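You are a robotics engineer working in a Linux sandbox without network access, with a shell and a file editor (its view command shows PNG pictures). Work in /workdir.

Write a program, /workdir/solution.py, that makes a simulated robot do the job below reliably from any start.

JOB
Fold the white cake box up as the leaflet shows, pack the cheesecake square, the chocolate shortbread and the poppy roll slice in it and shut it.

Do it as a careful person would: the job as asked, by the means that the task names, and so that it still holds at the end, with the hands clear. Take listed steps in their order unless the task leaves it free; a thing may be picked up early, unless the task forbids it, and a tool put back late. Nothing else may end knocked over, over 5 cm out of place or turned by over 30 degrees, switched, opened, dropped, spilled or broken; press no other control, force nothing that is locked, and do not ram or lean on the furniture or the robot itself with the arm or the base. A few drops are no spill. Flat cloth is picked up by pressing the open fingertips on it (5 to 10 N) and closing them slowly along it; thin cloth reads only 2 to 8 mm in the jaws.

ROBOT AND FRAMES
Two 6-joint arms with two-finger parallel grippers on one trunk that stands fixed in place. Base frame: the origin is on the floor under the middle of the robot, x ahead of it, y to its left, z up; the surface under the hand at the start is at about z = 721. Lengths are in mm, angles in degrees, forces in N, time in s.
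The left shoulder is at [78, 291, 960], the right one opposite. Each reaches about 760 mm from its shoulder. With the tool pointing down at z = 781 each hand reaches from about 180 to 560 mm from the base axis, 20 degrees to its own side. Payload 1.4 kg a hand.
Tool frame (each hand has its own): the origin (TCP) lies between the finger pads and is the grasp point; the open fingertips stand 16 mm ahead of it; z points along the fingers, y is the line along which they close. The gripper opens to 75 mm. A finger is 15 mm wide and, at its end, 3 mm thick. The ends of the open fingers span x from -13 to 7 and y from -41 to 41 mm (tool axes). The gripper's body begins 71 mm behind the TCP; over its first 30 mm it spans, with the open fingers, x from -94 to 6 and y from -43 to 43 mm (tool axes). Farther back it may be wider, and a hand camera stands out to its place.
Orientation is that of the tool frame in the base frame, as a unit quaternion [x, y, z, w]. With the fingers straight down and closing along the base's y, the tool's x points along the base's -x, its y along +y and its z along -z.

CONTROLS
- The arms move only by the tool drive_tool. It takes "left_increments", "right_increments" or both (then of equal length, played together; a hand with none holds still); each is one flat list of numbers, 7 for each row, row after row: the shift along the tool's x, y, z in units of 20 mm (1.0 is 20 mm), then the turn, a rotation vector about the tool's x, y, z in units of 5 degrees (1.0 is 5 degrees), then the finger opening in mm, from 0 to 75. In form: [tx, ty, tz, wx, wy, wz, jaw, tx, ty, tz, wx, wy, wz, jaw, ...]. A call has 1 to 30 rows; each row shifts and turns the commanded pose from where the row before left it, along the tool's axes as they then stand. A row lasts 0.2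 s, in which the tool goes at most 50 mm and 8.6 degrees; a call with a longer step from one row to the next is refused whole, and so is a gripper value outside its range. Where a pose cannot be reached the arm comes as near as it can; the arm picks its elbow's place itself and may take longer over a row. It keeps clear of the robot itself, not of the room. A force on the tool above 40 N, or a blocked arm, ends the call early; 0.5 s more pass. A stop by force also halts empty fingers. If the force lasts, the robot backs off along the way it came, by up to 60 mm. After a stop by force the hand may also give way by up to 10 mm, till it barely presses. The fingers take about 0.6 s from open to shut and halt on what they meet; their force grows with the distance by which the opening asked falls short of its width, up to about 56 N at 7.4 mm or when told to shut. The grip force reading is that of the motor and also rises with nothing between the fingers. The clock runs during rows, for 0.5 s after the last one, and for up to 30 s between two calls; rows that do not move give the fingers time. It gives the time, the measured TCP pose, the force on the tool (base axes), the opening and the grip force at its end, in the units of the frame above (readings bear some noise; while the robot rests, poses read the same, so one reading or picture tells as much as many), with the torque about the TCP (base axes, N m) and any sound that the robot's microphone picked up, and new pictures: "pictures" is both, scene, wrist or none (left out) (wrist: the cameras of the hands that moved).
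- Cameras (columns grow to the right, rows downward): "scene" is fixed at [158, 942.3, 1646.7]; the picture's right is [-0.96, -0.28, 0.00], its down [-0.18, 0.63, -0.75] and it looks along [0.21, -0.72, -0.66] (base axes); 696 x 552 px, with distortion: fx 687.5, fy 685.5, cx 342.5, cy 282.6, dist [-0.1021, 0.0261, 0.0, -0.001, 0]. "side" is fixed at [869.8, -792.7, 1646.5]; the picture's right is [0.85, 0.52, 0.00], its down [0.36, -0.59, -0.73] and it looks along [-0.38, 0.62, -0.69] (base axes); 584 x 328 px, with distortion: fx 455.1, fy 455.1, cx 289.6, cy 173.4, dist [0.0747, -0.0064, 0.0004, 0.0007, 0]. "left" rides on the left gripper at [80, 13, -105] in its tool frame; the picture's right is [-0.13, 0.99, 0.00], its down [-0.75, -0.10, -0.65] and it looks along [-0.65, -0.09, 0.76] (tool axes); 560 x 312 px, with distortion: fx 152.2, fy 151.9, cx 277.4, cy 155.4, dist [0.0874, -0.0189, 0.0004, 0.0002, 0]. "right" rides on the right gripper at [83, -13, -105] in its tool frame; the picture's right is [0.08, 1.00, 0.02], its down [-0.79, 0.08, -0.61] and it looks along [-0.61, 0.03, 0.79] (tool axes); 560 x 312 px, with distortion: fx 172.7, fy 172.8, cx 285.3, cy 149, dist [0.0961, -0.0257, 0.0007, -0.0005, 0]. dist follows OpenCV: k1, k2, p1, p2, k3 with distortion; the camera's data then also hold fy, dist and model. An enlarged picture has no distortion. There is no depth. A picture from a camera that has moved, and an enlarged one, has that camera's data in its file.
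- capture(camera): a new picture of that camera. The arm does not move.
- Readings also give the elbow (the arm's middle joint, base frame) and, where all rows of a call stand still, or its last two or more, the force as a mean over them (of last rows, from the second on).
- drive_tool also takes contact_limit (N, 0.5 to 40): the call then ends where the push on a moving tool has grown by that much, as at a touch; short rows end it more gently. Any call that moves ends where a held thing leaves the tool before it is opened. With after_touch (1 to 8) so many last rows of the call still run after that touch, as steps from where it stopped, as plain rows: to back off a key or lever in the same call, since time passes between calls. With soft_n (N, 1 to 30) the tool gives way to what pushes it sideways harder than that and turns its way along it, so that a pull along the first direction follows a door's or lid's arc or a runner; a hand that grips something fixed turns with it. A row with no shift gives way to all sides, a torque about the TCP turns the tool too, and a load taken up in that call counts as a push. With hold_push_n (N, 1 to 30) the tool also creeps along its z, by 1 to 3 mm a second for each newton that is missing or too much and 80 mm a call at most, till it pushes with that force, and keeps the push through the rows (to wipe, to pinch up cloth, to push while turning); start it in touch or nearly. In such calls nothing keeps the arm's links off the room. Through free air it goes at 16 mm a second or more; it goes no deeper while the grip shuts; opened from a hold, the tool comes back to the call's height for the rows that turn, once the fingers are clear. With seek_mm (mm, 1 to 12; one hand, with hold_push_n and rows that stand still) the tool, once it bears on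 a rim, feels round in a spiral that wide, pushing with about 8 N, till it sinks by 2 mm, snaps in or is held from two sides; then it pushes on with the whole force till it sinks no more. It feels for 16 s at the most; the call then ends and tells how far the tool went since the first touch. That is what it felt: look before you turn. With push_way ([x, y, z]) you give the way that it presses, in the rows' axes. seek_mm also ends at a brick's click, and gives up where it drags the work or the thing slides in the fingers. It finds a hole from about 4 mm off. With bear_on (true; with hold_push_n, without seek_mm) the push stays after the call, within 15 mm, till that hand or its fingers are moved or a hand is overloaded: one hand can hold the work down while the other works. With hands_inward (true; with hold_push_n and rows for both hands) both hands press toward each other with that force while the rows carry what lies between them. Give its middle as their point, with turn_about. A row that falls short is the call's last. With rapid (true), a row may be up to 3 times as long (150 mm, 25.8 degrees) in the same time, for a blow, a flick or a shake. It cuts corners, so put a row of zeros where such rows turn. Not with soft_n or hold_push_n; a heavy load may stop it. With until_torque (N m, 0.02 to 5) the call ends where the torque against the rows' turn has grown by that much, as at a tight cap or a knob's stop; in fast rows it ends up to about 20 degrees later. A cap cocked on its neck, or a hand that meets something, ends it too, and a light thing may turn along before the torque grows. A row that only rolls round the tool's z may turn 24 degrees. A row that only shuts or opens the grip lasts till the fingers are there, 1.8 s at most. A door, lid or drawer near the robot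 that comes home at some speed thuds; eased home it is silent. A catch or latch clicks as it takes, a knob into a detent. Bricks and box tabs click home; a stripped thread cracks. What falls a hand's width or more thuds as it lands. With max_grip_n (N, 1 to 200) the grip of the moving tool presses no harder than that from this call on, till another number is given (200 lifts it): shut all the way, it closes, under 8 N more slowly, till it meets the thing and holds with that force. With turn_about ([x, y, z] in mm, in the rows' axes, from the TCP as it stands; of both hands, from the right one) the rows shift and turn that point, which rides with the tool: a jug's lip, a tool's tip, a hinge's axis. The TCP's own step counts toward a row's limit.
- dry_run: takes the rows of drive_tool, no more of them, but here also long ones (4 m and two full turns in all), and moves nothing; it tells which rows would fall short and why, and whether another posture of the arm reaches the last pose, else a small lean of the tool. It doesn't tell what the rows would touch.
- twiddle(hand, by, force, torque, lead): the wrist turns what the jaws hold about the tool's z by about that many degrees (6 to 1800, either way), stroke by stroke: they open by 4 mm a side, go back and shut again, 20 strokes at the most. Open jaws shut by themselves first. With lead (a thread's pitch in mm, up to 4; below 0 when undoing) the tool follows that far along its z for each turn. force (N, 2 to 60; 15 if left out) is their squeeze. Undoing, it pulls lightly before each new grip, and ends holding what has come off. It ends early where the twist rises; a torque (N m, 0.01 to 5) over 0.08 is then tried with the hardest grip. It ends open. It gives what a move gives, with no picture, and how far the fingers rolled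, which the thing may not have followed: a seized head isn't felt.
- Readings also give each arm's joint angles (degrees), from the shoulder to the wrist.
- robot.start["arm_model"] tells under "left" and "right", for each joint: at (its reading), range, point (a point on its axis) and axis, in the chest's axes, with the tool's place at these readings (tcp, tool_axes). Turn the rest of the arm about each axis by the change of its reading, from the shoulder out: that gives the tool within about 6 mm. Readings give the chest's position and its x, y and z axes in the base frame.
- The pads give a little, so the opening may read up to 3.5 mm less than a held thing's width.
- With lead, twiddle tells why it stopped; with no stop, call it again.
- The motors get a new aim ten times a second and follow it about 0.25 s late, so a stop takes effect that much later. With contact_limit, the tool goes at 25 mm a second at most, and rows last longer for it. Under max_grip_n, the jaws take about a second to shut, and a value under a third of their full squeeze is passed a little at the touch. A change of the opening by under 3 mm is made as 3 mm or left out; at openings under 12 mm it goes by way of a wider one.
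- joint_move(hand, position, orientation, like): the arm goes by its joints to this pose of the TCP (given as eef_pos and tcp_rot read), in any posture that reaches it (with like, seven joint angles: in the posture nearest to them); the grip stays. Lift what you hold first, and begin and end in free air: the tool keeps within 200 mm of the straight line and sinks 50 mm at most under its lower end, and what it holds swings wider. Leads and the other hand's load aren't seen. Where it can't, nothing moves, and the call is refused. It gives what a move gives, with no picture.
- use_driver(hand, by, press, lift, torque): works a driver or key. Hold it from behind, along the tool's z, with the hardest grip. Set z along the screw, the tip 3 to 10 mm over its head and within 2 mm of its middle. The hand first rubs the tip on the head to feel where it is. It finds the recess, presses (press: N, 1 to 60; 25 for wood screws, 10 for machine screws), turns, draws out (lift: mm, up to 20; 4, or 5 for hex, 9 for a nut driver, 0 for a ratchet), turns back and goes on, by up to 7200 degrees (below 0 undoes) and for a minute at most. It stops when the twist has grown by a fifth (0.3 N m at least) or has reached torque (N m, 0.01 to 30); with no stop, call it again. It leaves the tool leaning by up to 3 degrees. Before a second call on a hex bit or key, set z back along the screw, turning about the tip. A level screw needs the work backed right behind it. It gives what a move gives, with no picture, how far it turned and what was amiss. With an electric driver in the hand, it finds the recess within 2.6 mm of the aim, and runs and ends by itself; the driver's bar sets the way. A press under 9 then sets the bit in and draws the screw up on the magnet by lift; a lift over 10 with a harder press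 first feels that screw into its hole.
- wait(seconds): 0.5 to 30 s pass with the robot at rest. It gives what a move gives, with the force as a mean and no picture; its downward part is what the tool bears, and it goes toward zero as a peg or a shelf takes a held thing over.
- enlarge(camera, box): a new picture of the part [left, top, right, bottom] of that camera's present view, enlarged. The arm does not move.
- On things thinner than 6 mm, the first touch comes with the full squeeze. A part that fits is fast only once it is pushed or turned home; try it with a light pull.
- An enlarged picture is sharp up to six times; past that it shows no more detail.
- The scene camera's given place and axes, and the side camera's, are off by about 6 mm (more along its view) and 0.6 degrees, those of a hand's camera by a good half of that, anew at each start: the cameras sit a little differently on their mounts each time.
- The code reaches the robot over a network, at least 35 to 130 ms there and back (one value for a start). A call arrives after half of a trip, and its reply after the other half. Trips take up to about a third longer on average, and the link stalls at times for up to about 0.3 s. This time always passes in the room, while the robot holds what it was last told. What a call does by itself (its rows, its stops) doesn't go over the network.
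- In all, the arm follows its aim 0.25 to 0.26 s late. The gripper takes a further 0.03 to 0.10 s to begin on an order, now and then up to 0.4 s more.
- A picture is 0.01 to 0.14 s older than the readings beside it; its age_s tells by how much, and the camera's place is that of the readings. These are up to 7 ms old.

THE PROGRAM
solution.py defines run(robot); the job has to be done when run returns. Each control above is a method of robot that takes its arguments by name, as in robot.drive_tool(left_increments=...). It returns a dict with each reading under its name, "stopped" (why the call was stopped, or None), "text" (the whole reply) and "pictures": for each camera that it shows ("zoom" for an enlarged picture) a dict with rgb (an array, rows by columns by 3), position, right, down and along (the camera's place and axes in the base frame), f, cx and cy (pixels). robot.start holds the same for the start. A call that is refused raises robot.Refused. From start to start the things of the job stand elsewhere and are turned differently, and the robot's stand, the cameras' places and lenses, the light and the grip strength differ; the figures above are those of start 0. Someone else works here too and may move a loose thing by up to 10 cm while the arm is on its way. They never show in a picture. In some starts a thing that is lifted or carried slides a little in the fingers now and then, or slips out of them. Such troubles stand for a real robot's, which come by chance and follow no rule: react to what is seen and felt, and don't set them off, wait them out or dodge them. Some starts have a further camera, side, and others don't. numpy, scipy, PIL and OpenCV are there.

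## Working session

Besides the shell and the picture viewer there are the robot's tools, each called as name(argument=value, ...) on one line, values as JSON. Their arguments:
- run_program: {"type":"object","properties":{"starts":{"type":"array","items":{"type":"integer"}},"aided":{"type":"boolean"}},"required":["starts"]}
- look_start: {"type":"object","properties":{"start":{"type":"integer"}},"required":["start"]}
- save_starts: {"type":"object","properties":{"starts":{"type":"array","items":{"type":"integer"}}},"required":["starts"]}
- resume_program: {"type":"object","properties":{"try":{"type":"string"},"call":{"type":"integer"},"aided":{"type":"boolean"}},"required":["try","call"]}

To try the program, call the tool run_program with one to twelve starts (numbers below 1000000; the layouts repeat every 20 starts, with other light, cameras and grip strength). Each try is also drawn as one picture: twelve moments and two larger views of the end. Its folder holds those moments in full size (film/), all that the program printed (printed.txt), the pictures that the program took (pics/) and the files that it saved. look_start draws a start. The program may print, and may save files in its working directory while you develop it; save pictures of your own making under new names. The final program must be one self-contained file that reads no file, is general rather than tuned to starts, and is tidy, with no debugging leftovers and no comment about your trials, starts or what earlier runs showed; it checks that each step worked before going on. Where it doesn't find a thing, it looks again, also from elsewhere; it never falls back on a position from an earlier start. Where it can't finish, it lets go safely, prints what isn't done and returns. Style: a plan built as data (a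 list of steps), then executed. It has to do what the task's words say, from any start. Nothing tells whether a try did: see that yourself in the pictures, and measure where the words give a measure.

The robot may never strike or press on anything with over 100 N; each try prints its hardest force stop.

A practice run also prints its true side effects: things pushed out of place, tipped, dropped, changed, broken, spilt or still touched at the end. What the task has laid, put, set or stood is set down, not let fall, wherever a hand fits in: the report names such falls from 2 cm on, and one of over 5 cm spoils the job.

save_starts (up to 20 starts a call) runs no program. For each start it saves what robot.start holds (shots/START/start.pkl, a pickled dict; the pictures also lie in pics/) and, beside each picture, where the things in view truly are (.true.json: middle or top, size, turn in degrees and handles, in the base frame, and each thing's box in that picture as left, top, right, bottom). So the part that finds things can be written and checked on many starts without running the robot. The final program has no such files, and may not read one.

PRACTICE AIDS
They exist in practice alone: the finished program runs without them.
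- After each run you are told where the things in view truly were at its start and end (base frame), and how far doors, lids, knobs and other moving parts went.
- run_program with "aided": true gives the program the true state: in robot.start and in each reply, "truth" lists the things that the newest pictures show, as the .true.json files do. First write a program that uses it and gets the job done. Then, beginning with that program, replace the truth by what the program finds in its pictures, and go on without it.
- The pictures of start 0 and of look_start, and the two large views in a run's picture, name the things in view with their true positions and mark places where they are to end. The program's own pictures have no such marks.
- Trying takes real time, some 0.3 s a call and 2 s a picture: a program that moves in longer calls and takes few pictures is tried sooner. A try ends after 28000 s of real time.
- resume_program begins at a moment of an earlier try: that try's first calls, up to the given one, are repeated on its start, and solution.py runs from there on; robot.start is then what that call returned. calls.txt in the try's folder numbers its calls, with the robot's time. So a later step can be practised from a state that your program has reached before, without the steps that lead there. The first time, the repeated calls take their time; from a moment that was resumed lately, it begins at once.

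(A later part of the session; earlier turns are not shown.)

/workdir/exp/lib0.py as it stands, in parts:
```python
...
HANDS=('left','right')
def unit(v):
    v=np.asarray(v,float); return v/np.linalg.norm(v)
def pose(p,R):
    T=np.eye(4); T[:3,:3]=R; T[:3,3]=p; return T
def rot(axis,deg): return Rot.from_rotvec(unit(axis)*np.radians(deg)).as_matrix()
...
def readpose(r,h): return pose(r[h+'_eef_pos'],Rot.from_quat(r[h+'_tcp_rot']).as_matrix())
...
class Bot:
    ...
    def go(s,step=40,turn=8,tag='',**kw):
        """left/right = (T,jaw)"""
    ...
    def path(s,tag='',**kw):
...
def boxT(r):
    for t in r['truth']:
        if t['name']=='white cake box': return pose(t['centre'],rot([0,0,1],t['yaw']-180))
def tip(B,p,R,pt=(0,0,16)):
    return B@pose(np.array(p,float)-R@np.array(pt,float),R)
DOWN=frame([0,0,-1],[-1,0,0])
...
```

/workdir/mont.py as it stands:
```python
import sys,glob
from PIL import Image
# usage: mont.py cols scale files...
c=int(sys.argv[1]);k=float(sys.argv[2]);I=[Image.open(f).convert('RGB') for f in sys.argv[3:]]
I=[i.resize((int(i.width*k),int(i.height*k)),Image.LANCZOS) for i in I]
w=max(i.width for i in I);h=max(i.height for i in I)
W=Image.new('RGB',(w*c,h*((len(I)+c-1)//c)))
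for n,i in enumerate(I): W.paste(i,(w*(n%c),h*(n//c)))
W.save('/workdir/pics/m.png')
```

View /workdir/pics/m.png

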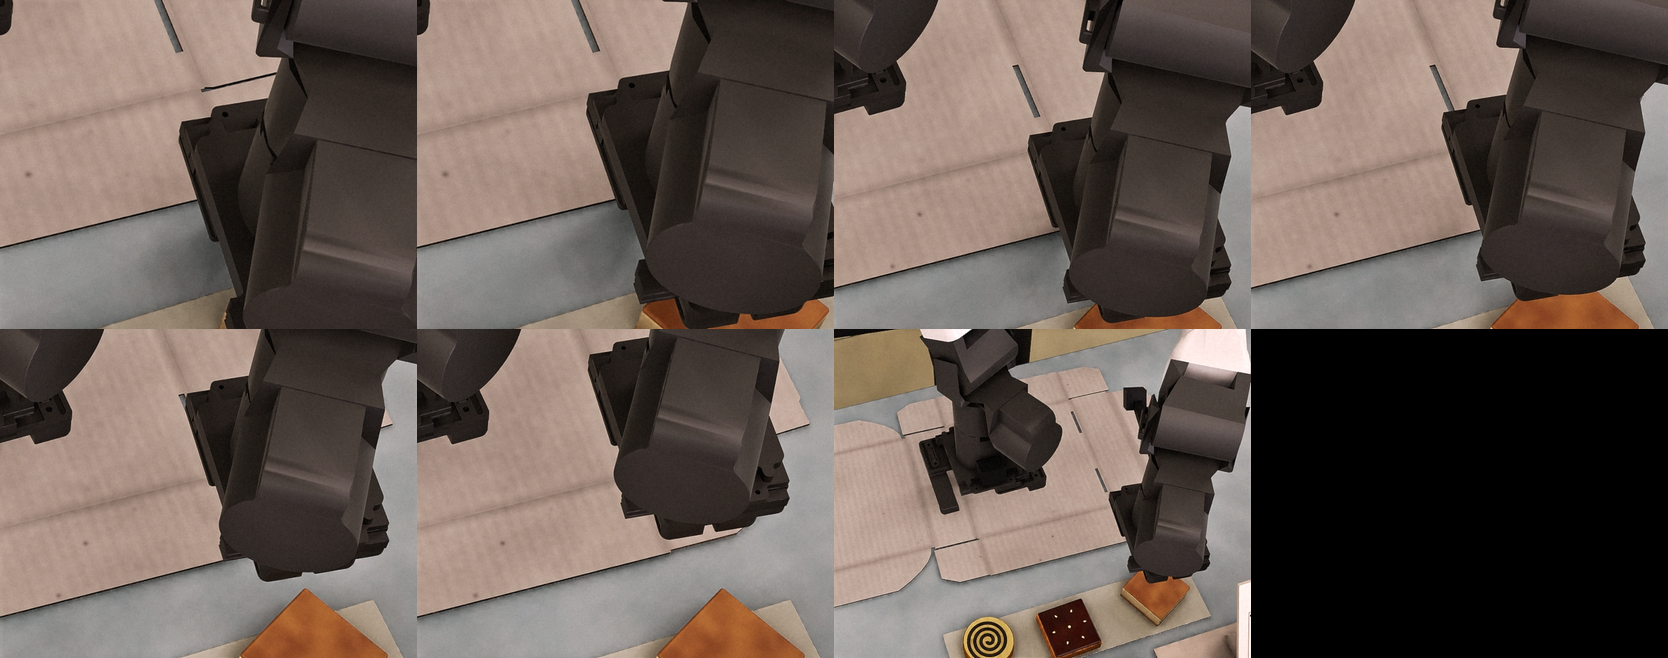

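```bash
cd /workdir; which gcc g++ cc; python3 -c "
import pkgutil,sys;print(sys.version);print([m.name for m in pkgutil.iter_modules() if 'site-packages' in str(m.module_finder) or 'dist-packages' in str(m.module_finder)])"
cat >> exp/lib0.py <<'E'
JI=[0,1,3,4,5,6]
def skew(a): return np.array([[0,-a[2],a[1]],[a[2],0,-a[0]],[-a[1],a[0],0]])
class Kin:
    def __init__(s,start,h):
        m=start['arm_model'][h]; C=np.array(start['chest axes']).T; c=np.array(start['chest position'])
        s.q0=np.radians(np.array(m['at'])[JI]); s.lim=np.radians(np.array(m['range'])[JI])
        s.p=np.array(m['point'])[JI]@C.T+c; s.a=np.array([unit(a) for a in np.array(m['axis'])[JI]@C.T])
        s.K=[skew(a) for a in s.a]
        s.T0=pose(C@m['tcp']+c,Rot.from_matrix(C@np.array(m['tool_axes']).T).as_matrix())
    def fk(s,q,jac=False):
        T=np.eye(4); A=[];P=[]
        for i in range(6):
            A.append(T[:3,:3]@s.a[i]); P.append(T[:3,:3]@s.p[i]+T[:3,3])
            d=q[i]-s.q0[i]; K=s.K[i]; R=np.eye(3)+np.sin(d)*K+(1-np.cos(d))*K@K
            T=T@pose(s.p[i]-R@s.p[i],R)
        T=T@s.T0
        if not jac: return T
        A=np.array(A);P=np.array(P); s.lastA=A; s.lastP=P
        return T,np.r_[np.cross(A,T[:3,3]-P).T,A.T]
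    def ik(s,G,q):
        q=q.copy()
        for i in range(60):
            T,J=s.fk(q,True); e=np.r_[G[:3,3]-T[:3,3],200*Rot.from_matrix(G[:3,:3]@T[:3,:3].T).as_rotvec()]
            if np.abs(e).max()<0.02: break
            J[3:]*=200; d=np.linalg.solve(J.T@J+25*np.eye(6),J.T@e); q+=d*min(1,0.3/np.abs(d).max())
            q=np.clip(q,s.lim[:,0],s.lim[:,1])
        return q,np.linalg.norm(e)
def readq(r,h): return np.radians(np.array(r[h+'_joint angles'])[JI])
E
cat > exp/e2.py <<'E'
def run(robot):
    b=Bot(robot); B=boxT(b.r); K={h:Kin(robot.start,h) for h in HANDS}
    rng=np.random.default_rng(0)
    for i in range(36):
        tg={}
        for h,sg in (('left',1),('right',-1)):
            while 1:
                R=rot([0,0,1],rng.uniform(-50,50))@rot([1,0,0],rng.uniform(-25,25)-10*sg)@rot([0,1,0],rng.uniform(-35,10))@DOWN
                T=tip(B,[rng.uniform(-60,120),-70+sg*rng.uniform(130,230),rng.uniform(25,150)],R)
                q,e=K[h].ik(T,readq(b.r,h))
                if e<0.1 and (q-K[h].lim[:,0]).min()>0.15 and (K[h].lim[:,1]-q).min()>0.15 and q[2]>0.4: break
            tg[h]=(T,[0,75,40][i%3])
        b.go(**tg,step=25,turn=6)
        b.path(**{h:[tg[h]]*4 for h in HANDS},pictures='wrist',tag='still')
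    pickle.dump((robot.start,b.rec),open('d.pkl','wb'))
E
cat exp/lib0.py exp/e2.py > solution.py
```

```text
3.13.15 (main, Aug  5 2026, 12:25:43) [GCC 15.3.0]
['OpenGL', 'PIL', 'absl', 'etils', 'fsspec', 'glfw', 'importlib_resources', 'mujoco', 'numpy', 'scipy', 'typing_extensions', 'zipp']which: no gcc in (/usr/local/sbin:/usr/local/bin:/usr/sbin:/usr/bin:/sbin:/bin)
which: no g++ in (/usr/local/sbin:/usr/local/bin:/usr/sbin:/usr/bin:/sbin:/bin)
which: no cc in (/usr/local/sbin:/usr/local/bin:/usr/sbin:/usr/bin:/sbin:/bin)
```

run_program(starts=[0,12], aided=true)

```text
start 0: the program ran to its end; ended at 140 s after 72 calls; force stops 0; side effects: none; picture: runs/007_start0/film.png
truly, at the start (base frame, mm): white cake box middle [351.0, 98.0, 722.0], turned 177.0 degrees; cheesecake square middle [565.0, 123.0, 735.0], turned -146.0 degrees; white cake box inside top [351.0, 97.0, 723.0], turned 177.0 degrees; chocolate shortbread middle [541.0, -19.0, 734.0], turned 62.0 degrees; poppy roll slice middle [508.0, -118.0, 733.0], turned -67.0 degrees; white cake box lid middle [340.0, -129.0, 722.0], turned to 0.0 degrees (shut 90.0, open 0.0); white cake box back wall middle [345.0, -18.0, 722.0], turned to -0.0 degrees (shut 90.0, open 0.0); white cake box right lid wing middle [236.0, -128.0, 722.0], turned to 0.0 degrees (shut 90.0, open 0.0); white cake box right back ear middle [234.0, -11.0, 722.0], turned to 0.0 degrees (shut 90.0, open 0.0); white cake box left lid wing middle [443.0, -138.0, 722.0], turned to 0.0 degrees (shut 90.0, open 0.0); white cake box lid flap middle [334.0, -237.0, 722.0], turned to 0.0 degrees (shut 90.0, open 0.0); white cake box right side middle [239.0, 104.0, 722.0], turned to 0.0 degrees (shut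 90.0, open 0.0); white cake box left back ear middle [457.0, -22.0, 722.0], turned to 0.0 degrees (shut 90.0, open 0.0); white cake box front wall middle [357.0, 214.0, 722.0], turned to -0.0 degrees (shut 90.0, open 0.0); white cake box right front ear middle [245.0, 220.0, 722.0], turned to -0.0 degrees (shut 90.0, open 0.0); white cake box wall top middle [358.0, 242.0, 722.0], turned to -0.0 degrees (shut 90.0, open 0.0)
truly, at the end (base frame, mm): white cake box middle [351.0, 98.0, 722.0], turned 177.0 degrees; cheesecake square middle [565.0, 123.0, 735.0], turned -146.0 degrees; white cake box inside top [351.0, 97.0, 723.0], turned 177.0 degrees; chocolate shortbread middle [541.0, -19.0, 734.0], turned 62.0 degrees; poppy roll slice middle [508.0, -118.0, 733.0], turned -67.0 degrees; white cake box left lid wing middle [443.0, -138.0, 722.0], turned to 0.0 degrees (shut 90.0, open 0.0); white cake box lid middle [340.0, -129.0, 722.0], turned to 0.0 degrees (shut 90.0, open 0.0); white cake box front wall middle [357.0, 214.0, 722.0], turned to -0.0 degrees (shut 90.0, open 0.0); white cake box right front ear middle [245.0, 220.0, 722.0], turned to -0.0 degrees (shut 90.0, open 0.0); white cake box wall top middle [358.0, 242.0, 722.0], turned to -0.0 degrees (shut 90.0, open 0.0); white cake box right side middle [239.0, 104.0, 722.0], turned to 0.0 degrees (shut 90.0, open 0.0); white cake box inner wall middle [360.0, 270.0, 722.0], turned to -0.0 degrees (shut 90.0, open 0.0); white cake box back wall middle [345.0, -18.0, 722.0], turned to -0.0 degrees (shut 90.0, open 0.0); white cake box left back ear middle [457.0, -22.0, 722.0], turned to 0.0 degrees (shut 90.0, open 0.0); white cake box lid flap middle [334.0, -237.0, 722.0], turned to 0.0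 degrees (shut 90.0, open 0.0); white cake box right lid wing middle [236.0, -128.0, 722.0], turned to 0.0 degrees (shut 90.0, open 0.0)
truly, parts that move: white cake box lid turns from 90 (shut) to 0 (open) degrees: 0 at the start, 0 to 0 on the way, 0 at the end; white cake box back wall turns from 90 (shut) to 0 (open) degrees: -0 at the start, -0 to -0 on the way, -0 at the end; white cake box right lid wing turns from 90 (shut) to 0 (open) degrees: 0 at the start, 0 to 0 on the way, 0 at the end; white cake box right back ear turns from 90 (shut) to 0 (open) degrees: 0 at the start, 0 to 0 on the way, 0 at the end; white cake box left lid wing turns from 90 (shut) to 0 (open) degrees: 0 at the start, 0 to 0 on the way, 0 at the end; white cake box lid flap turns from 90 (shut) to 0 (open) degrees: 0 at the start, 0 to 0 on the way, 0 at the end; white cake box right side turns from 90 (shut) to 0 (open) degrees: 0 at the start, 0 to 0 on the way, 0 at the end; white cake box left back ear turns from 90 (shut) to 0 (open) degrees: 0 at the start, 0 to 0 on the way, 0 at the end

start 12: the program ran to its end; ended at 143 s after 72 calls; force stops 0; side effects: none; picture: runs/007_start12/film.png
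truly, at the start (base frame, mm): white cake box middle [369.0, 17.0, 722.0], turned 175.0 degrees; cheesecake square middle [599.0, 23.0, 734.0], turned -178.0 degrees; white cake box inside top [369.0, 16.0, 723.0], turned 175.0 degrees; chocolate shortbread middle [590.0, 114.0, 732.0], turned -84.0 degrees; poppy roll slice middle [575.0, -102.0, 732.0], turned -52.0 degrees; white cake box front wall middle [379.0, 132.0, 722.0], turned to -0.0 degrees (shut 90.0, open 0.0); white cake box wall top middle [381.0, 161.0, 722.0], turned to -0.0 degrees (shut 90.0, open 0.0); white cake box lid middle [350.0, -210.0, 722.0], turned to 0.0 degrees (shut 90.0, open 0.0); white cake box inner wall middle [384.0, 188.0, 722.0], turned to -0.0 degrees (shut 90.0, open 0.0); white cake box back wall middle [359.0, -98.0, 722.0], turned to -0.0 degrees (shut 90.0, open 0.0); white cake box right front ear middle [268.0, 142.0, 722.0], turned to -0.0 degrees (shut 90.0, open 0.0); white cake box left lid wing middle [452.0, -222.0, 722.0], turned to 0.0 degrees (shut 90.0, open 0.0); white cake box right lid wing middle [247.0, -205.0, 722.0], turned to 0.0 degrees (shut 90.0, open 0.0); white cake box left front ear middle [490.0, 124.0, 722.0], turned to -0.0 degrees (shut 90.0, open 0.0); white cake box left back ear middle [471.0, -107.0, 722.0], turned to 0.0 degrees (shut 90.0, open 0.0); white cake box right back ear middle [248.0, -88.0, 722.0], turned to 0.0 degrees (shut 90.0, open 0.0)
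truly, at the end (base frame, mm): white cake box middle [369.0, 17.0, 722.0], turned 175.0 degrees; cheesecake square middle [599.0, 23.0, 734.0], turned -178.0 degrees; white cake box inside top [369.0, 16.0, 723.0], turned 175.0 degrees; chocolate shortbread middle [590.0, 114.0, 732.0], turned -84.0 degrees; poppy roll slice middle [575.0, -102.0, 732.0], turned -52.0 degrees; white cake box lid middle [350.0, -210.0, 722.0], turned to 0.0 degrees (shut 90.0, open 0.0); white cake box left lid wing middle [452.0, -222.0, 722.0], turned to 0.0 degrees (shut 90.0, open 0.0); white cake box back wall middle [359.0, -98.0, 722.0], turned to -0.0 degrees (shut 90.0, open 0.0); white cake box wall top middle [381.0, 161.0, 722.0], turned to -0.0 degrees (shut 90.0, open 0.0); white cake box inner wall middle [384.0, 188.0, 722.0], turned to -0.0 degrees (shut 90.0, open 0.0); white cake box lid flap middle [341.0, -317.0, 722.0], turned to 0.0 degrees (shut 90.0, open 0.0); white cake box front wall middle [379.0, 132.0, 722.0], turned to -0.0 degrees (shut 90.0, open 0.0); white cake box right lid wing middle [247.0, -205.0, 722.0], turned to 0.0 degrees (shut 90.0, open 0.0); white cake box right front ear middle [268.0, 142.0, 722.0], turned to -0.0 degrees (shut 90.0, open 0.0); white cake box left back ear middle [471.0, -107.0, 722.0], turned to 0.0 degrees (shut 90.0, open 0.0); white cake box right back ear middle [248.0, -88.0, 722.0], turned to 0.0 degrees (shut 90.0, open 0.0)
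truly, parts that move: white cake box front wall turns from 90 (shut) to 0 (open) degrees: -0 at the start, -0 to -0 on the way, -0 at the end; white cake box wall top turns from 90 (shut) to 0 (open) degrees: -0 at the start, -0 to -0 on the way, -0 at the end; white cake box lid turns from 90 (shut) to 0 (open) degrees: 0 at the start, 0 to 0 on the way, 0 at the end; white cake box inner wall turns from 90 (shut) to 0 (open) degrees: -0 at the start, -0 to -0 on the way, -0 at the end; white cake box back wall turns from 90 (shut) to 0 (open) degrees: -0 at the start, -0 to -0 on the way, -0 at the end; white cake box right front ear turns from 90 (shut) to 0 (open) degrees: -0 at the start, -0 to -0 on the way, -0 at the end; white cake box left lid wing turns from 90 (shut) to 0 (open) degrees: 0 at the start, 0 to 0 on the way, 0 at the end; white cake box right lid wing turns from 90 (shut) to 0 (open) degrees: 0 at the start, 0 to 0 on the way, 0 at the end
```

```bash
cd /workdir; grep -c "{" runs/007*/log.txt runs/008*/log.txt; cat > ident.py <<'E'
import sys; sys.path.insert(0,'exp')
from lib0 import *
import glob
np.set_printoptions(precision=2)
for d in sys.argv[1:]:
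  S,rec=pickle.load(open(glob.glob(f'runs/{d}*/d.pkl')[0],'rb'))
  for h in HANDS:
    K=Kin(S,h); DQ=[];TAU=[];E=[];D0=[];MV=[];qp=K.q0
    for k,(tag,cmd,r) in enumerate(rec):
        if tag!='still': continue
        q=readq(r,h); T,J=K.fk(q,True); M=readpose(r,h); E.append(np.r_[T[:3,3]-M[:3,3],np.degrees(Rot.from_matrix(T[:3,:3]@M[:3,:3].T).as_rotvec())])
        qc,e=K.ik(cmd[h],q); qm,_=K.ik(M,q); J[:3]/=1000
        DQ.append(qc-qm); TAU.append(-J.T@np.r_[r[h+'_mean force'],r[h+'_ft_torque']]); D0.append(qc-K.ik(readpose(rec[k-1][2],h),q)[0]);MV.append(np.sign(qc-qp));qp=qc
    DQ=np.array(DQ);TAU=np.array(TAU);MV=np.array(MV)
    print(h,'fk err',np.mean(E,0),np.std(E,0))
    print(' dq mean',np.degrees(DQ.mean(0)),'std',np.degrees(DQ.std(0)),'max',np.degrees(abs(DQ).max(0)),'lag',np.degrees((DQ*MV).mean(0)),'lag0',np.degrees((np.array(D0)*MV).mean(0)))
    print(' tau mean',TAU.mean(0),'std',TAU.std(0))
    print(' k',np.array([np.polyfit(DQ[:,i],TAU[:,i],1) for i in range(6)]).T.tolist().__repr__()[:0],np.array([np.polyfit(DQ[:,i],TAU[:,i],1) for i in range(6)]).T,np.array([np.corrcoef(DQ[:,i],TAU[:,i])[0,1] for i in range(6)]))
E
python3 ident.py 007 008; python3 mont.py 3 1 $(ls runs/007*/pics/*{left,right}.png | sed -n '2,4p;40,45p')
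```

```text
runs/007_start0/log.txt:3
runs/007_start12/log.txt:1
left fk err [ 0.03  0.15  0.1  -0.01  0.    0.01] [0.24 0.22 0.24 0.05 0.06 0.07]
 dq mean [-0.35  1.04 -1.9   1.49 -0.11 -2.67] std [1.5  3.31 5.56 5.17 2.06 6.78] max [ 6.49 14.55 23.94 26.24  9.63 32.06] lag [0.68 0.54 0.25 0.11 1.01 0.33] lag0 [0.67 0.55 0.26 0.1  1.01 0.34]
 tau mean [ 0.03 -0.09 -0.12 -0.12 -0.04  0.01] std [0.3  0.38 1.15 0.79 0.13 0.08]
 k  [[-1.89 -1.06  0.95 -0.21  0.61  0.14]
 [ 0.02 -0.07 -0.09 -0.11 -0.04  0.01]] [-0.17 -0.16  0.08 -0.02  0.17  0.22]
right fk err [ 0.04  0.17  0.07  0.01 -0.    0.01] [0.2  0.2  0.19 0.05 0.07 0.07]
 dq mean [-0.37 -1.45  2.25 -1.5  -0.26 -0.54] std [1.7  4.38 6.38 4.99 2.71 3.97] max [ 9.01 15.31 21.47 21.1  13.63 14.63] lag [ 0.27  0.6  -0.64  0.81  0.45  0.98] lag0 [ 0.29  0.61 -0.62  0.8   0.45  0.97]
 tau mean [-0.01 -0.14 -0.33 -0.27 -0.   -0.  ] std [0.38 0.34 1.07 0.75 0.15 0.12]
 k  [[ 1.83  0.36  0.39 -0.44 -0.04  0.65]
 [-0.   -0.14 -0.35 -0.29 -0.    0.01]] [ 0.14  0.08  0.04 -0.05 -0.01  0.39]grep: runs/008*/log.txt: No such file or directory
Traceback (most recent call last):
  File "/workdir/ident.py", line 6, in <module>
    S,rec=pickle.load(open(glob.glob(f'runs/{d}*/d.pkl')[0],'rb'))
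                           ~~~~~~~~~~~~~~~~~~~~~~~~~~~~~^^^
IndexError: list index out of range
```

View /workdir/pics/m.png

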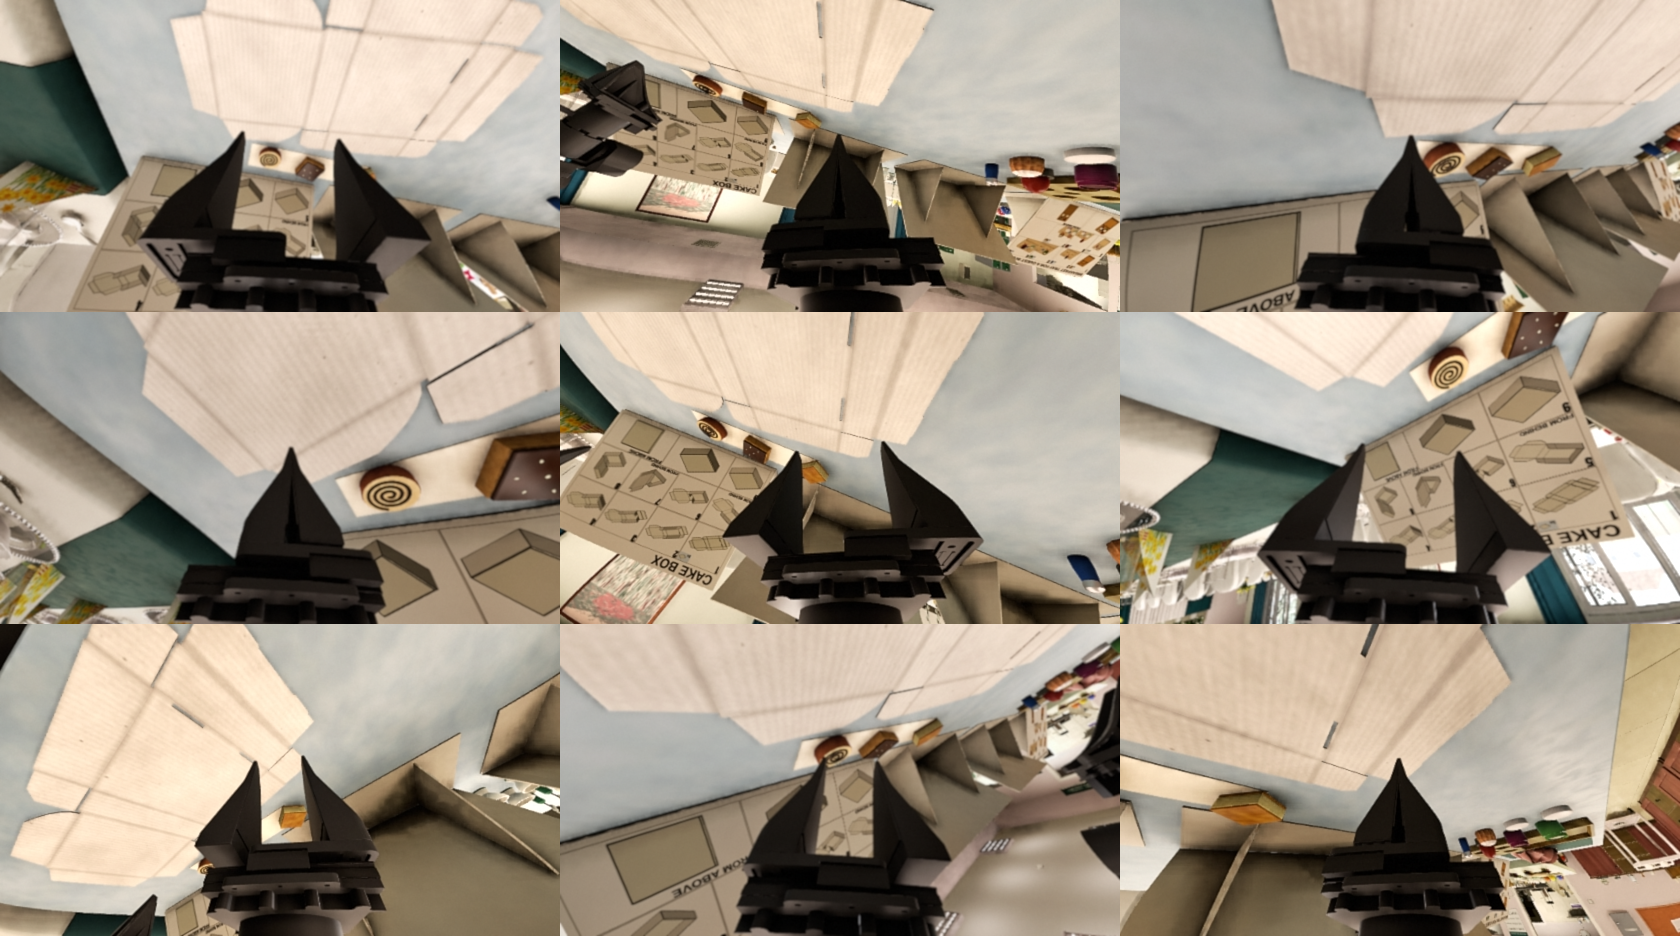

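```bash
cd /workdir; grep -n "{" runs/007*/log.txt | sed 's/ l:.*{/ {/' | cut -c1-400; grep still runs/007_start12/log.txt | sed 's/ [lr]:\[[^]]*\]//g; s/box.*//' | head -24
```

```text
runs/007_start0/log.txt:63: t121.1 {'right hand out of reach, approached as far as the arm can': "row 9 (row 9: the arm would meet the robot's body; short by 5.0 mm and 4.0 degrees)"}
runs/007_start0/log.txt:67: t130.0 {'right hand out of reach, approached as far as the arm can': 'row 14 (row 14: joint 4 at its end (1 is at the shoulder); short by 9.0 mm and 6.0 degrees)'}
runs/007_start0/log.txt:69: t134.7 {'right hand out of reach, approached as far as the arm can': 'row 14 (row 14: joint 4 at its end (1 is at the shoulder); short by 4.0 mm and 6.0 degrees)'}
runs/007_start12/log.txt:61: t120.2 {'right hand out of reach, approached as far as the arm can': "row 10 (row 10: the arm would meet the robot's body; short by 5.0 mm and 4.0 degrees)"}
still t3.7 e[-0.6 -3.  -1.9] F[ 2.7 -0.9 -0.3] w0.0 e[-4.8 -0.4  1.1] F[-3.5 -0.1  1.9] w0.0 
still t7.2 e[-1.3  0.5 -0.1] F[-3.2 -0.7  0.5] w75.0 e[5.8 3.  2.5] F[3.  1.2 0.7] w75.0 
still t11.2 e[-4.8  0.9  1. ] F[-3.8  1.6  0.8] w40.0 e[ 0.2  0.2 -1.2] F[-3.5  1.6  0.5] w40.0 
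still t14.7 e[ 0.4 -0.7  3.9] F[-4.8  1.5 -0.2] w0.0 e[-0.9  3.6 -0.9] F[ 2.5 -1.2 -1.9] w0.0 
still t18.4 e[ 0.6 -0.   4.9] F[-4.6  0.2  1.8] w74.6 e[-0.9 -0.3  0.8] F[-2.6 -2.6 -0.5] w74.8 
still t21.9 e[ 3.9 -0.5 -3.2] F[ 3.6 -2.3  0. ] w39.6 e[-0.7  0.9 -0.2] F[-2.7  1.3 -0.3] w39.6 
still t26.7 e[-2.8 -1.   1.3] F[-3.8  0.3 -0.1] w0.0 e[-0.4 -0.4  2.7] F[-3.9  0.  -0.5] w0.0 
still t30.0 e[-1.   2.2  3.9] F[-3.2  1.6 -0.1] w75.0 e[0.8 0.3 1.3] F[ 2.3  0.6 -0.9] w75.0 
still t33.1 e[ 0.9  3.9 -4.6] F[ 4.  -3.   0.8] w40.0 e[-1.6 -0.1 -2.3] F[ 1.8 -1.2 -2.6] w40.0 
still t36.4 e[ 3.2 -1.   5.7] F[-0.2 -0.4  1.3] w0.0 e[ 0.8 -0.3  3.7] F[-3.4 -1.3  1.1] w0.0 
still t40.1 e[-0.3  1.1 -4.2] F[ 3.5 -0.5  0.1] w75.0 e[ 0.1  0.2 -2.7] F[ 3.4 -0.2 -0.9] w74.8 
still t43.8 e[ 0.7 -1.8  1.2] F[-3.8 -0.3  1. ] w40.0 e[ 0.1 -1.7 -3.9] F[ 3.5 -1.3 -0.3] w39.8 
still t49.1 e[1.3 3.1 3.5] F[-3.8  0.7  0.3] w0.0 e[0.1 1.5 1.7] F[-2.5 -2.5  0.5] w0.0 
still t53.2 e[-0.3 -0.1  2.7] F[-4.4  4.1 -0.4] w75.0 e[-1.6 -0.6  3.4] F[-3.8  0.3  1.6] w75.0 
still t56.5 e[-0.3  1.   3.6] F[-7.3  1.8 -1.3] w40.0 e[-2.2  1.7 -2.2] F[ 2.6  0.1 -1.8] w40.0 
still t60.3 e[-0.8  2.5 -6.5] F[ 4.2 -2.2 -0.9] w0.0 e[ 0.3 -2.4  2.8] F[-4.7 -2.  -0.3] w0.0 
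still t64.4 e[-2.6 -1.7 -4.2] F[ 2.6 -1.7 -2.1] w74.8 e[-1.9  0.5 -1.8] F[ 3.4  0.8 -1.3] w74.8 
still t69.2 e[-1.   1.1  2. ] F[-3.7  1.   1.2] w39.8 e[2.  3.2 4.2] F[-5.   0.1  1. ] w39.8 
still t74.3 e[-5.8 -1.3 -8.7] F[-0.2 -0.6 -1.8] w0.0 e[-2.  -1.2 -1.9] F[3.2 0.  0.1] w0.0 
still t78.4 e[-1.6  0.4  2.6] F[-3.9  1.3  1.2] w75.0 e[-2.   2.2  2.5] F[-2.6  1.8  0.7] w74.8 
still t83.2 e[-3.8 -0.6 -4.5] F[ 1.5 -1.7 -0.4] w40.0 e[-0.1  0.9  2.8] F[-3.7  1.2  0.5] w39.6 
still t87.3 e[-0.3  3.6 -4.6] F[ 2.6  0.7 -2.6] w0.0 e[ 0.5  0.3 -2.7] F[ 3.3 -1.3  0.2] w0.0 
still t90.9 e[-0.4  1.1  3.4] F[-7.1  0.  -0.4] w74.8 e[ 0.9 -1.1  3.8] F[-4.5 -2.6 -0.5] w75.0 
still t95.0 e[ 1.4  3.  -3. ] F[ 3.3  0.4 -0.6] w39.8 e[-0.   2.4 -2.7] F[ 3.5  0.  -0.4] w40.0 
```

```bash
cd /workdir; sed -i 's/for k,(tag,cmd,r) in enumerate(rec):/for k,(tag,cmd,r) in enumerate(rec[:60]):/' ident.py; cat >> ident.py <<'E'
    if d.endswith('12') and h=='left':
        for a,b in list(zip(np.degrees(DQ),TAU))[:16]: print(a,b)
E
python3 ident.py 007_start0 007_start12
```

```text
left fk err [ 0.02  0.16  0.08 -0.01  0.01  0.  ] [0.24 0.23 0.24 0.05 0.05 0.07]
 dq mean [-0.07 -0.01 -0.01 -0.07  0.02 -0.21] std [0.34 0.76 0.54 0.6  0.67 0.44] max [0.64 1.22 1.01 1.02 0.99 0.97] lag [0.27 0.7  0.47 0.49 0.58 0.4 ] lag0 [0.27 0.7  0.48 0.48 0.58 0.41]
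 tau mean [ 0.02 -0.1  -0.17 -0.15 -0.03  0.02] std [0.3  0.39 1.13 0.78 0.11 0.07]
 k  [[ 23.56 -13.19 102.68 -39.36  -2.06   5.67]
 [  0.05  -0.1   -0.16  -0.2   -0.03   0.04]] [ 0.48 -0.45  0.85 -0.53 -0.22  0.58]
right fk err [ 0.04  0.18  0.06  0.01 -0.01  0.01] [0.2  0.2  0.19 0.05 0.07 0.07]
 dq mean [ 0.06  0.23 -0.23  0.31  0.05 -0.1 ] std [0.34 0.74 0.63 0.64 0.61 0.54] max [0.74 1.23 1.27 1.32 0.98 0.91] lag [0.29 0.6  0.47 0.46 0.51 0.5 ] lag0 [0.31 0.61 0.48 0.44 0.5  0.49]
 tau mean [-0.01 -0.15 -0.4  -0.3  -0.    0.01] std [0.38 0.33 1.05 0.71 0.15 0.11]
 k  [[ 43.55 -14.55  84.95 -37.22  -7.03   5.77]
 [ -0.05  -0.09  -0.06  -0.1    0.     0.02]] [ 0.68 -0.56  0.89 -0.59 -0.48  0.51]
left fk err [ 0.1  -0.02  0.17  0.    0.01 -0.03] [0.22 0.2  0.28 0.05 0.06 0.06]
 dq mean [ 0.06  0.29 -0.52  0.37 -0.   -0.14] std [0.35 0.89 0.64 0.6  0.6  0.51] max [0.86 1.76 2.31 1.64 1.02 1.03] lag [0.3  0.78 0.64 0.44 0.53 0.43] lag0 [0.32 0.79 0.66 0.45 0.51 0.42]
 tau mean [-0.04 -0.19 -0.41 -0.29  0.01  0.02] std [0.37 0.4  1.2  0.85 0.13 0.12]
 k  [[ 33.77 -16.48  89.81 -34.79  -2.89   8.8 ]
 [ -0.08  -0.1    0.4   -0.06   0.01   0.04]] [ 0.56 -0.63  0.84 -0.43 -0.23  0.65]
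[-0.57 -0.98  0.55 -0.27  0.02 -0.13] [-0.    0.23  1.02  0.63  0.02 -0.05]
[-0.34  0.68 -0.62  0.41 -0.82  0.27] [-0.59 -0.15 -1.   -0.57  0.26  0.07]
[ 0.1   0.71 -0.54 -0.84  0.47 -0.74] [ 0.19 -0.23 -1.28 -0.8  -0.01  0.06]
[-0.28  0.9  -0.63  0.55 -0.78 -0.72] [-0.35 -0.46 -1.69 -1.18  0.13  0.01]
[-0.1   1.13 -0.77  0.45 -0.49 -0.47] [-0.77 -0.4  -1.46 -1.02  0.26 -0.11]
[ 0.86 -0.72  0.09  1.05  1.02  0.12] [-0.03  0.25  1.31  0.98  0.08  0.01]
[-0.56  0.77 -0.69  0.2  -0.63  0.1 ] [-0.39 -0.31 -1.29 -0.91  0.04  0.19]
[ 0.44  1.16 -0.87  0.35  0.68  0.35] [ 0.67 -0.3  -0.98 -0.77 -0.1   0.14]
[ 0.36 -0.84  0.13 -0.26 -0.54 -0.74] [-0.23  0.46  1.6   1.22 -0.04 -0.2 ]
[-0.23  1.12  0.18 -0.38 -0.51 -0.45] [-0.11  0.48  0.22 -0.14  0.15 -0.12]
[ 0.48 -0.94  0.3  -0.13  0.72  0.41] [ 0.09  0.08  0.9   0.52 -0.02 -0.  ]
[-0.47  0.42 -0.48  0.75 -0.65 -0.63] [-0.37 -0.36 -1.28 -0.77  0.15  0.05]
[ 0.25  1.28 -1.18  1.16 -0.8  -1.03] [-0.15 -0.37 -1.37 -0.94  0.02 -0.13]
[ 0.26  0.96 -0.76  0.6   0.75  0.37] [ 0.21 -0.63 -1.58 -1.15 -0.05  0.15]
[-0.08  1.76 -2.31  1.64 -0.39  0.65] [-0.14 -1.13 -2.12 -1.8  -0.06  0.28]
[ 0.47 -0.82 -0.13  0.18  0.52 -0.36] [ 0.01  0.41  1.37  1.06  0.03 -0.11]
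right fk err [ 0.08 -0.09  0.09 -0.01 -0.01 -0.04] [0.24 0.22 0.2  0.07 0.08 0.06]
 dq mean [ 0.02  0.07 -0.09 -0.02  0.15 -0.05] std [0.34 0.76 0.65 0.62 0.58 0.49] max [0.56 1.1  1.34 1.23 0.88 0.88] lag [0.29 0.64 0.42 0.47 0.55 0.45] lag0 [0.29 0.64 0.44 0.48 0.53 0.45]
 tau mean [-0.03 -0.17 -0.31 -0.22  0.   -0.02] std [0.29 0.29 1.1  0.74 0.13 0.09]
 k  [[ 24.23 -17.02  77.22 -37.42  -5.02   5.83]
 [ -0.04  -0.15  -0.19  -0.23   0.02  -0.01]] [ 0.5  -0.79  0.8  -0.55 -0.4   0.58]
```

```bash
cd /workdir; cat > ident2.py <<'E'
import sys; sys.path.insert(0,'exp')
from lib0 import *
import glob
np.set_printoptions(precision=2)
for d in sys.argv[1:]:
  S,rec=pickle.load(open(glob.glob(f'runs/{d}*/d.pkl')[0],'rb'))
  for h in HANDS:
    K=Kin(S,h); D=[]
    for k,(tag,cmd,r) in enumerate(rec[:60]):
        if tag!='still': continue
        q=readq(r,h); T,J=K.fk(q,True); M=readpose(r,h)
        qc,e=K.ik(cmd[h],q); qm,_=K.ik(M,q); J[:3]/=1000
        D.append((J,qc-qm,np.array(r[h+'_mean force']),np.array(r[h+'_ft_torque'])))
    res=[]
    for w in (0,0.03,0.06,0.1,0.2,0.3,0.5,1):
      for lam in (1e-4,0.003,0.01,0.02,0.03,0.05,0.1):
        A=[];y=[];At=[];yt=[]
        for J,dq,F,Tq in D:
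            Jw=J*np.array([1,1,1,w,w,w])[:,None]
            P=np.linalg.solve(Jw@Jw.T+lam**2*np.eye(6),Jw)
            A.append(-np.c_[P[:3]*dq,P[:3,1:3]]);y.append(F);At.append(-w*np.c_[P[3:]*dq,P[3:,1:3]]);yt.append(Tq)
        A=np.vstack(A);y=np.hstack(y);k=np.linalg.lstsq(A,y,rcond=None)[0]
        res.append((np.std(A@k-y),w,lam,k,np.std(np.vstack(At)@k-np.hstack(yt)),np.std(yt)))
    res.sort(key=lambda x:x[0])
    for x in res[:2]: print(d,h,'%.2f'%x[0],x[1:4],'%.3f %.3f'%x[4:])
E
python3 ident2.py 007_start0 007_start12
```

```text
007_start0 left 0.70 (1, 0.0001, array([22.52, 42.56, 31.69,  7.66,  7.64, -3.92,  0.06, -0.06])) 0.479 0.049
007_start0 left 0.70 (0.5, 0.0001, array([22.52, 42.56, 31.69,  7.66,  7.64, -3.92,  0.06, -0.06])) 0.479 0.049
007_start0 right 0.67 (1, 0.0001, array([25.46, 36.6 , 27.8 ,  3.05,  1.69,  0.34,  0.03,  0.01])) 0.457 0.047
007_start0 right 0.67 (0.5, 0.0001, array([25.46, 36.6 , 27.8 ,  3.05,  1.69,  0.34,  0.03,  0.01])) 0.457 0.047
007_start12 left 0.89 (1, 0.1, array([21.48, 49.27, 47.11,  6.65, 18.78, -1.23, -0.08,  0.2 ])) 0.476 0.050
007_start12 left 0.91 (0.5, 0.1, array([22.44, 48.81, 52.18,  8.61, 19.33, -0.76, -0.07,  0.22])) 0.457 0.050
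007_start12 right 0.82 (1, 0.05, array([23.64, 43.23, 26.44,  4.19, 10.46, -0.88,  0.02, -0.09])) 0.430 0.048
007_start12 right 0.82 (1, 0.03, array([22.44, 40.75, 24.44,  3.35, 10.6 , -0.96,  0.04, -0.07])) 0.431 0.048
```

```bash
cd /workdir
cat > exp/vis0.py <<'E'
HALF=0.8
def _panels():
    P={}
    def sym(h): return [(u,v) for u,v in h]+[(-u,v) for u,v in h[::-1]]
    P['base']=(None,None,None,sym([(86,-89.6),(86,89.6)]))
    P['fw']=('base',(0,89.6),(1,0),sym([(86.8,89.6),(86.8,141.7)]))
    P['wt']=('fw',(0,141.7),(1,0),sym([(83.7,141.7),(83.7,146.4)]))
    P['iw']=('wt',(0,146.4),(1,0),sym([(83.6,146.4),(80.8,196.6),(66,196.6),(64,198.6),(31.5,198.6),(29.5,196.6)]))
    P['bw']=('base',(0,-89.6),(-1,0),sym([(86,-141.6),(86,-89.6)]))
    P['lid']=('bw',(0,-141.6),(-1,0),sym([(82.7,-313.6),(82.7,-141.6)]))
    P['fl']=('lid',(0,-313.6),(-1,0),sym([(66.7,-358.6),(78.5,-313.6)]))
    for n,g in (('L',1),('R',-1)):
        m=lambda h:[(g*u,v) for u,v in h][::g]
        P['s'+n]=('base',(86*g,0),(0,-g),m([(86,-87.1),(138,-87.1),(138,87.2),(86,87.2)]))
        P['fe'+n]=('s'+n,(0,87.2),(1,0),m([(88,87.2),(136.5,87.2),(136.5,127),(126.7,146.6),(88,146.6)]))
        P['be'+n]=('s'+n,(0,-87.1),(-1,0),m([(88,-144),(126.7,-144),(136.5,-124.4),(136.5,-87.1),(88,-87.1)]))
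        P['w'+n]=('lid',(82.6*g,0),(0,-g),m([(82.6,-309),(127.5,-292),(127.5,-196),(119,-178),(110,-164.5),(100.5,-154.5),(91.5,-148.5),(82.6,-146.8)]))
    return P
PANELS=_panels()
def outline(step=6):
    pts=[];nrm=[]
    polys=[np.float32(p[3]) for p in PANELS.values()]
    for poly in polys:
        for a,c in zip(poly,np.roll(poly,-1,0)):
            L=np.linalg.norm(c-a); t=(c-a)/L; n=np.array([t[1],-t[0]]); k=int(L/step)
            for i in range(k):
                p=a+t*L*(i+.5)/k
                if all(cv2.pointPolygonTest(o,tuple(map(float,p+3*n)),False)<0 for o in polys): pts.append([*p,HALF]);nrm.append([*n,0])
    return np.array(pts),np.array(nrm)
class View:
    def __init__(s,P):
        s.rgb=P['rgb']; s.T=pose(P['position'],Rot.from_matrix(np.array([P['right'],P['down'],P['along']]).T).as_matrix())
        s.f=np.array([P['f'],P.get('fy',P['f'])]); s.c=np.array([P['cx'],P['cy']]); s.d=np.array(P.get('dist',np.zeros(5)),float)
        s.img=cv2.GaussianBlur(s.rgb.astype(np.float32),(0,0),0.7)
    def project(s,X,T=None):
        T=s.T if T is None else T
        q=(X-T[:3,3])@T[:3,:3]; z=np.maximum(q[:,2],1); x=q[:,0]/z; y=q[:,1]/z; r2=x*x+y*y; k=s.d
        ok=(q[:,2]>15)&(r2<3.2); r2=np.minimum(r2,3.2)
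        g=1+k[0]*r2+k[1]*r2*r2
        p=np.c_[x*g+2*k[2]*x*y+k[3]*(r2+2*x*x),y*g+k[2]*(r2+2*y*y)+2*k[3]*x*y]*s.f+s.c
        h,w=s.rgb.shape[:2]
        return p,ok&(p[:,0]>3)&(p[:,1]>3)&(p[:,0]<w-4)&(p[:,1]<h-4)
    def sample(s,p):
        return cv2.remap(s.img,p[...,0].astype(np.float32),p[...,1].astype(np.float32),cv2.INTER_LINEAR,borderMode=cv2.BORDER_REPLICATE)
def twist(x,c):
    R=Rot.from_rotvec(np.radians(x[3:])).as_matrix(); return pose(c-R@c+x[:3],R)
def fitcam(V,B,c,T0=None):
    """correction of camera pose (about point c) so that flat blank at B fits"""
    T0=V.T if T0 is None else T0
    P,N=outline(4); X=P@B[:3,:3].T+B[:3,3]; Tn=np.cross([0,0,1],N)@B[:3,:3].T; Nn=N@B[:3,:3].T
    x=np.zeros(6); sig=np.array([6,6,6,4,4,4.])
    for rng,sc in ((30,12),(24,8),(16,5),(10,3),(6,1.5),(4,.8),(3,.5),(3,.5)):
        T=twist(x,c)@T0; p,ok=V.project(X,T); t=V.project(X+Tn,T)[0]-p; t/=np.linalg.norm(t,axis=1)[:,None]+1e-9; n=np.c_[t[:,1],-t[:,0]]
        n*=np.sign(((V.project(X+Nn,T)[0]-p)*n).sum(1))[:,None]
        o=np.arange(-rng-3,rng+3.1,.5); I=V.sample(p[:,None]+o[None,:,None]*n[:,None])
        F=I[...,0]*1.0; G=F[:,:-4]-F[:,4:]; G=G[:,4:-4]; oo=o[6:-6]
        ins=I[:,:-12]; out=I[:,12:]
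        good=(ins.min(2)>90)&(ins.max(2)<1.5*ins.min(2))&(out.mean(2)>60)&(out[...,2]/(out[...,0]+1)>1.08*ins[...,2]/(ins[...,0]+1))
        S=np.minimum(G,25)*good*np.exp(-.5*(oo/rng)**2); S[:,1:-1]*=(G[:,1:-1]>=G[:,2:])&(G[:,1:-1]>=G[:,:-2]); S[:,[0,-1]]=0
        j=np.clip(S.argmax(1),1,len(oo)-2); i=np.arange(len(j)); ok&=S.max(1)>6
        a,b_,c_=G[i,j-1],G[i,j],G[i,j+1]; d=oo[j]+.25*(a-c_)/np.minimum(a-2*b_+c_,-1e-3)
        tg=(p+d[:,None]*n)[ok]; n=n[ok]
        if ok.sum()<20: return None
        f=lambda x:((V.project(X[ok],twist(x,c)@T0)[0]-tg)*n).sum(1)
        for it in range(4):
            r=f(x); J=np.array([(f(x+e*1e-3)-r)/1e-3 for e in np.eye(6)]).T
            w=1/(1+(r/sc)**2)**2/sc**2; H=J.T@(J*w[:,None])+np.diag(1/sig**2)
            x=x-np.linalg.solve(H,J.T@(w*r)+x/sig**2)
    return x,H,(abs(r)<1).sum(),np.median(abs(r)),twist(x,c)@T0
E
cat > cal1.py <<'E'
import sys
exec(open('exp/lib0.py').read()+open('exp/vis0.py').read())
for d,yaw in (('007_start0',-2.8),('007_start12',-4.8)):
  S,rec=pickle.load(open(f'runs/{d}/d.pkl','rb')); B=boxT(S); B[:3,:3]=rot([0,0,1],yaw)
  out={}
  for h in HANDS:
    out[h]=[]
    for tag,cmd,r in rec:
        if tag!='still': continue
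        V=View(r['pictures'][h]); M=readpose(r,h); f=fitcam(V,B,M[:3,3])
        if f is None: continue
        x,H,n,med,T=f
        if n>80 and med<0.3: out[h].append((readq(r,h),cmd[h],M,V.T,T,x,H))
        if d=='007_start12' and len(out[h])<12: print(h,x,np.sqrt(np.diag(np.linalg.inv(H)))[:3],n,round(med,2),np.degrees(readq(r,h)).round(0))
    print(d,h,len(out[h]),np.mean([o[5] for o in out[h]],0),np.std([o[5] for o in out[h]],0))
  pickle.dump(out,open(f'runs/{d}/cal.pkl','wb'))
E
python3 cal1.py
```

```text
007_start0 left 36 [ 0.7 -2.7 -2.2  1.1 -0.6 -4.8] [0.8 1.1 0.8 1.3 1.2 0.4]
007_start0 right 36 [ 0.1  5.1 -0.5  0.6 -1.2 -1. ] [2.2 0.9 2.5 0.3 0.4 0.2]
left [-3.6  5.  -2.3  0.2  0.5 -1.2] [0.3 0.3 0.6] 211 0.13 [ 24. -15. 150.   6.  92.  38.]
left [-3.6  3.9 -0.4 -0.3  0.1 -1. ] [0.2 0.1 0.5] 194 0.11 [  6.  11. 139.   6.  66.  42.]
left [-3.3  6.4 -0.3  0.2  1.  -0.7] [0.6 0.6 0.6] 140 0.12 [ 23.  25. 122.   1.  96.  40.]
left [-1.3  6.6 -1.5 -0.1  0.6 -1.1] [0.6 0.4 0.4] 164 0.15 [21. 34. 95. 27. 83. 30.]
left [ 1.9  5.6 -1.5 -0.6  0.3 -0.9] [0.3 0.1 0.4] 191 0.16 [16. 48. 90. 28. 63.  2.]
left [ 0.5  5.9  0.1 -0.1  0.7 -0.8] [0.2 0.1 0.3] 283 0.16 [ 36.   7. 122.  32. 101.  -3.]
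left [-4.6  4.4  0.7 -0.3  0.5 -1. ] [0.8 0.5 0.4] 152 0.11 [ 19.  24. 104.  41.  85.  59.]
left [-3.2  3.   0.8  0.4  1.8  0.2] [1.6 2.7 0.8] 65 0.13 [ 28.  39.  77.  60. 126.  60.]
left [-2.6  3.8  2.   0.2  1.8 -0. ] [1.8 2.4 1.2] 115 0.12 [ 33.  34.  85.  59. 116.  57.]
left [-1.9  4.7  1.5 -0.8  0.3 -0.7] [0.1 0.2 0.4] 146 0.17 [ 15.  31. 118.  31.  79.  36.]
left [-4.3  5.3 -1.8  0.2  1.2 -0.9] [0.2 0.4 0.5] 141 0.14 [ 30.   6. 143.  -3. 106.  65.]
left [-4.9  4.5 -0.2 -0.4  0.5 -1.2] [0.4 0.4 0.2] 117 0.1 [ 16.  29. 119.  12.  90.  59.]
007_start12 left 35 [-1.3  5.3 -0.  -0.2  0.8 -0.7] [2.7 1.4 1.2 0.4 0.5 0.3]
right [ 0.5 -1.7 -0.3  1.4  2.6 -1. ] [0.2 0.1 0.4] 161 0.19 [-6. 43. 99. 31. 68. -7.]
right [-1.8 -6.3 -6.8  0.6  1.8 -0.8] [0.3 0.6 0.7] 135 0.21 [ 20. -14. 153.  12. 109.  41.]
right [ 2.1 -1.3  1.3  1.1  1.7 -1.1] [0.1 0.1 0.2] 218 0.22 [ -5.  34. 111.  42.  61.  -2.]
right [-0.9  1.2 -1.2  1.8  1.9 -0.9] [0.2 0.4 0.6] 114 0.2 [-13.  20. 146.   0.  67.  36.]
right [ 1.5 -7.2 -5.1  0.4  2.5 -1.2] [1.3 1.6 0.5] 133 0.19 [ 22.  10. 128.  18. 111.  31.]
right [ 0.2 -1.5 -2.3  1.8  2.  -0.5] [1.  0.6 1.2] 193 0.21 [ -9.   6. 127.  31.  59.  11.]
right [ 0.4 -6.2 -1.6  1.2  2.5 -1.1] [0.8 0.3 0.4] 174 0.21 [ 3. 34. 92. 44. 70. 18.]
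right [-0.8 -1.6 -1.7  1.8  1.9 -0.4] [0.6 0.6 0.4] 132 0.16 [ -8.  34. 115.  16.  60.  34.]
right [-2.8 -1.1 -6.   0.5  0.9 -0.5] [0.4 0.9 1. ] 80 0.36 [ -3.  10. 160. -10.  81.  51.]
right [ 2.5 -4.5  0.6  0.4  2.5 -2. ] [0.7 0.4 0.2] 150 0.22 [ 6. 39. 98. 47. 80. 27.]
right [ 1.3 -1.7 -2.8  1.4  2.4 -0.7] [0.4 0.1 0.2] 255 0.24 [ -3.  11. 127.  28.  69. -23.]
right [ 0.9 -3.4 -5.8  1.2  2.9 -0.8] [1.1 1.1 0.5] 111 0.18 [ -1.   8. 137.  -5.  73.  29.]
007_start12 right 34 [ 0.8 -3.6 -1.6  0.9  2.1 -1.1] [1.5 2.3 2.1 0.5 0.4 0.4]
```

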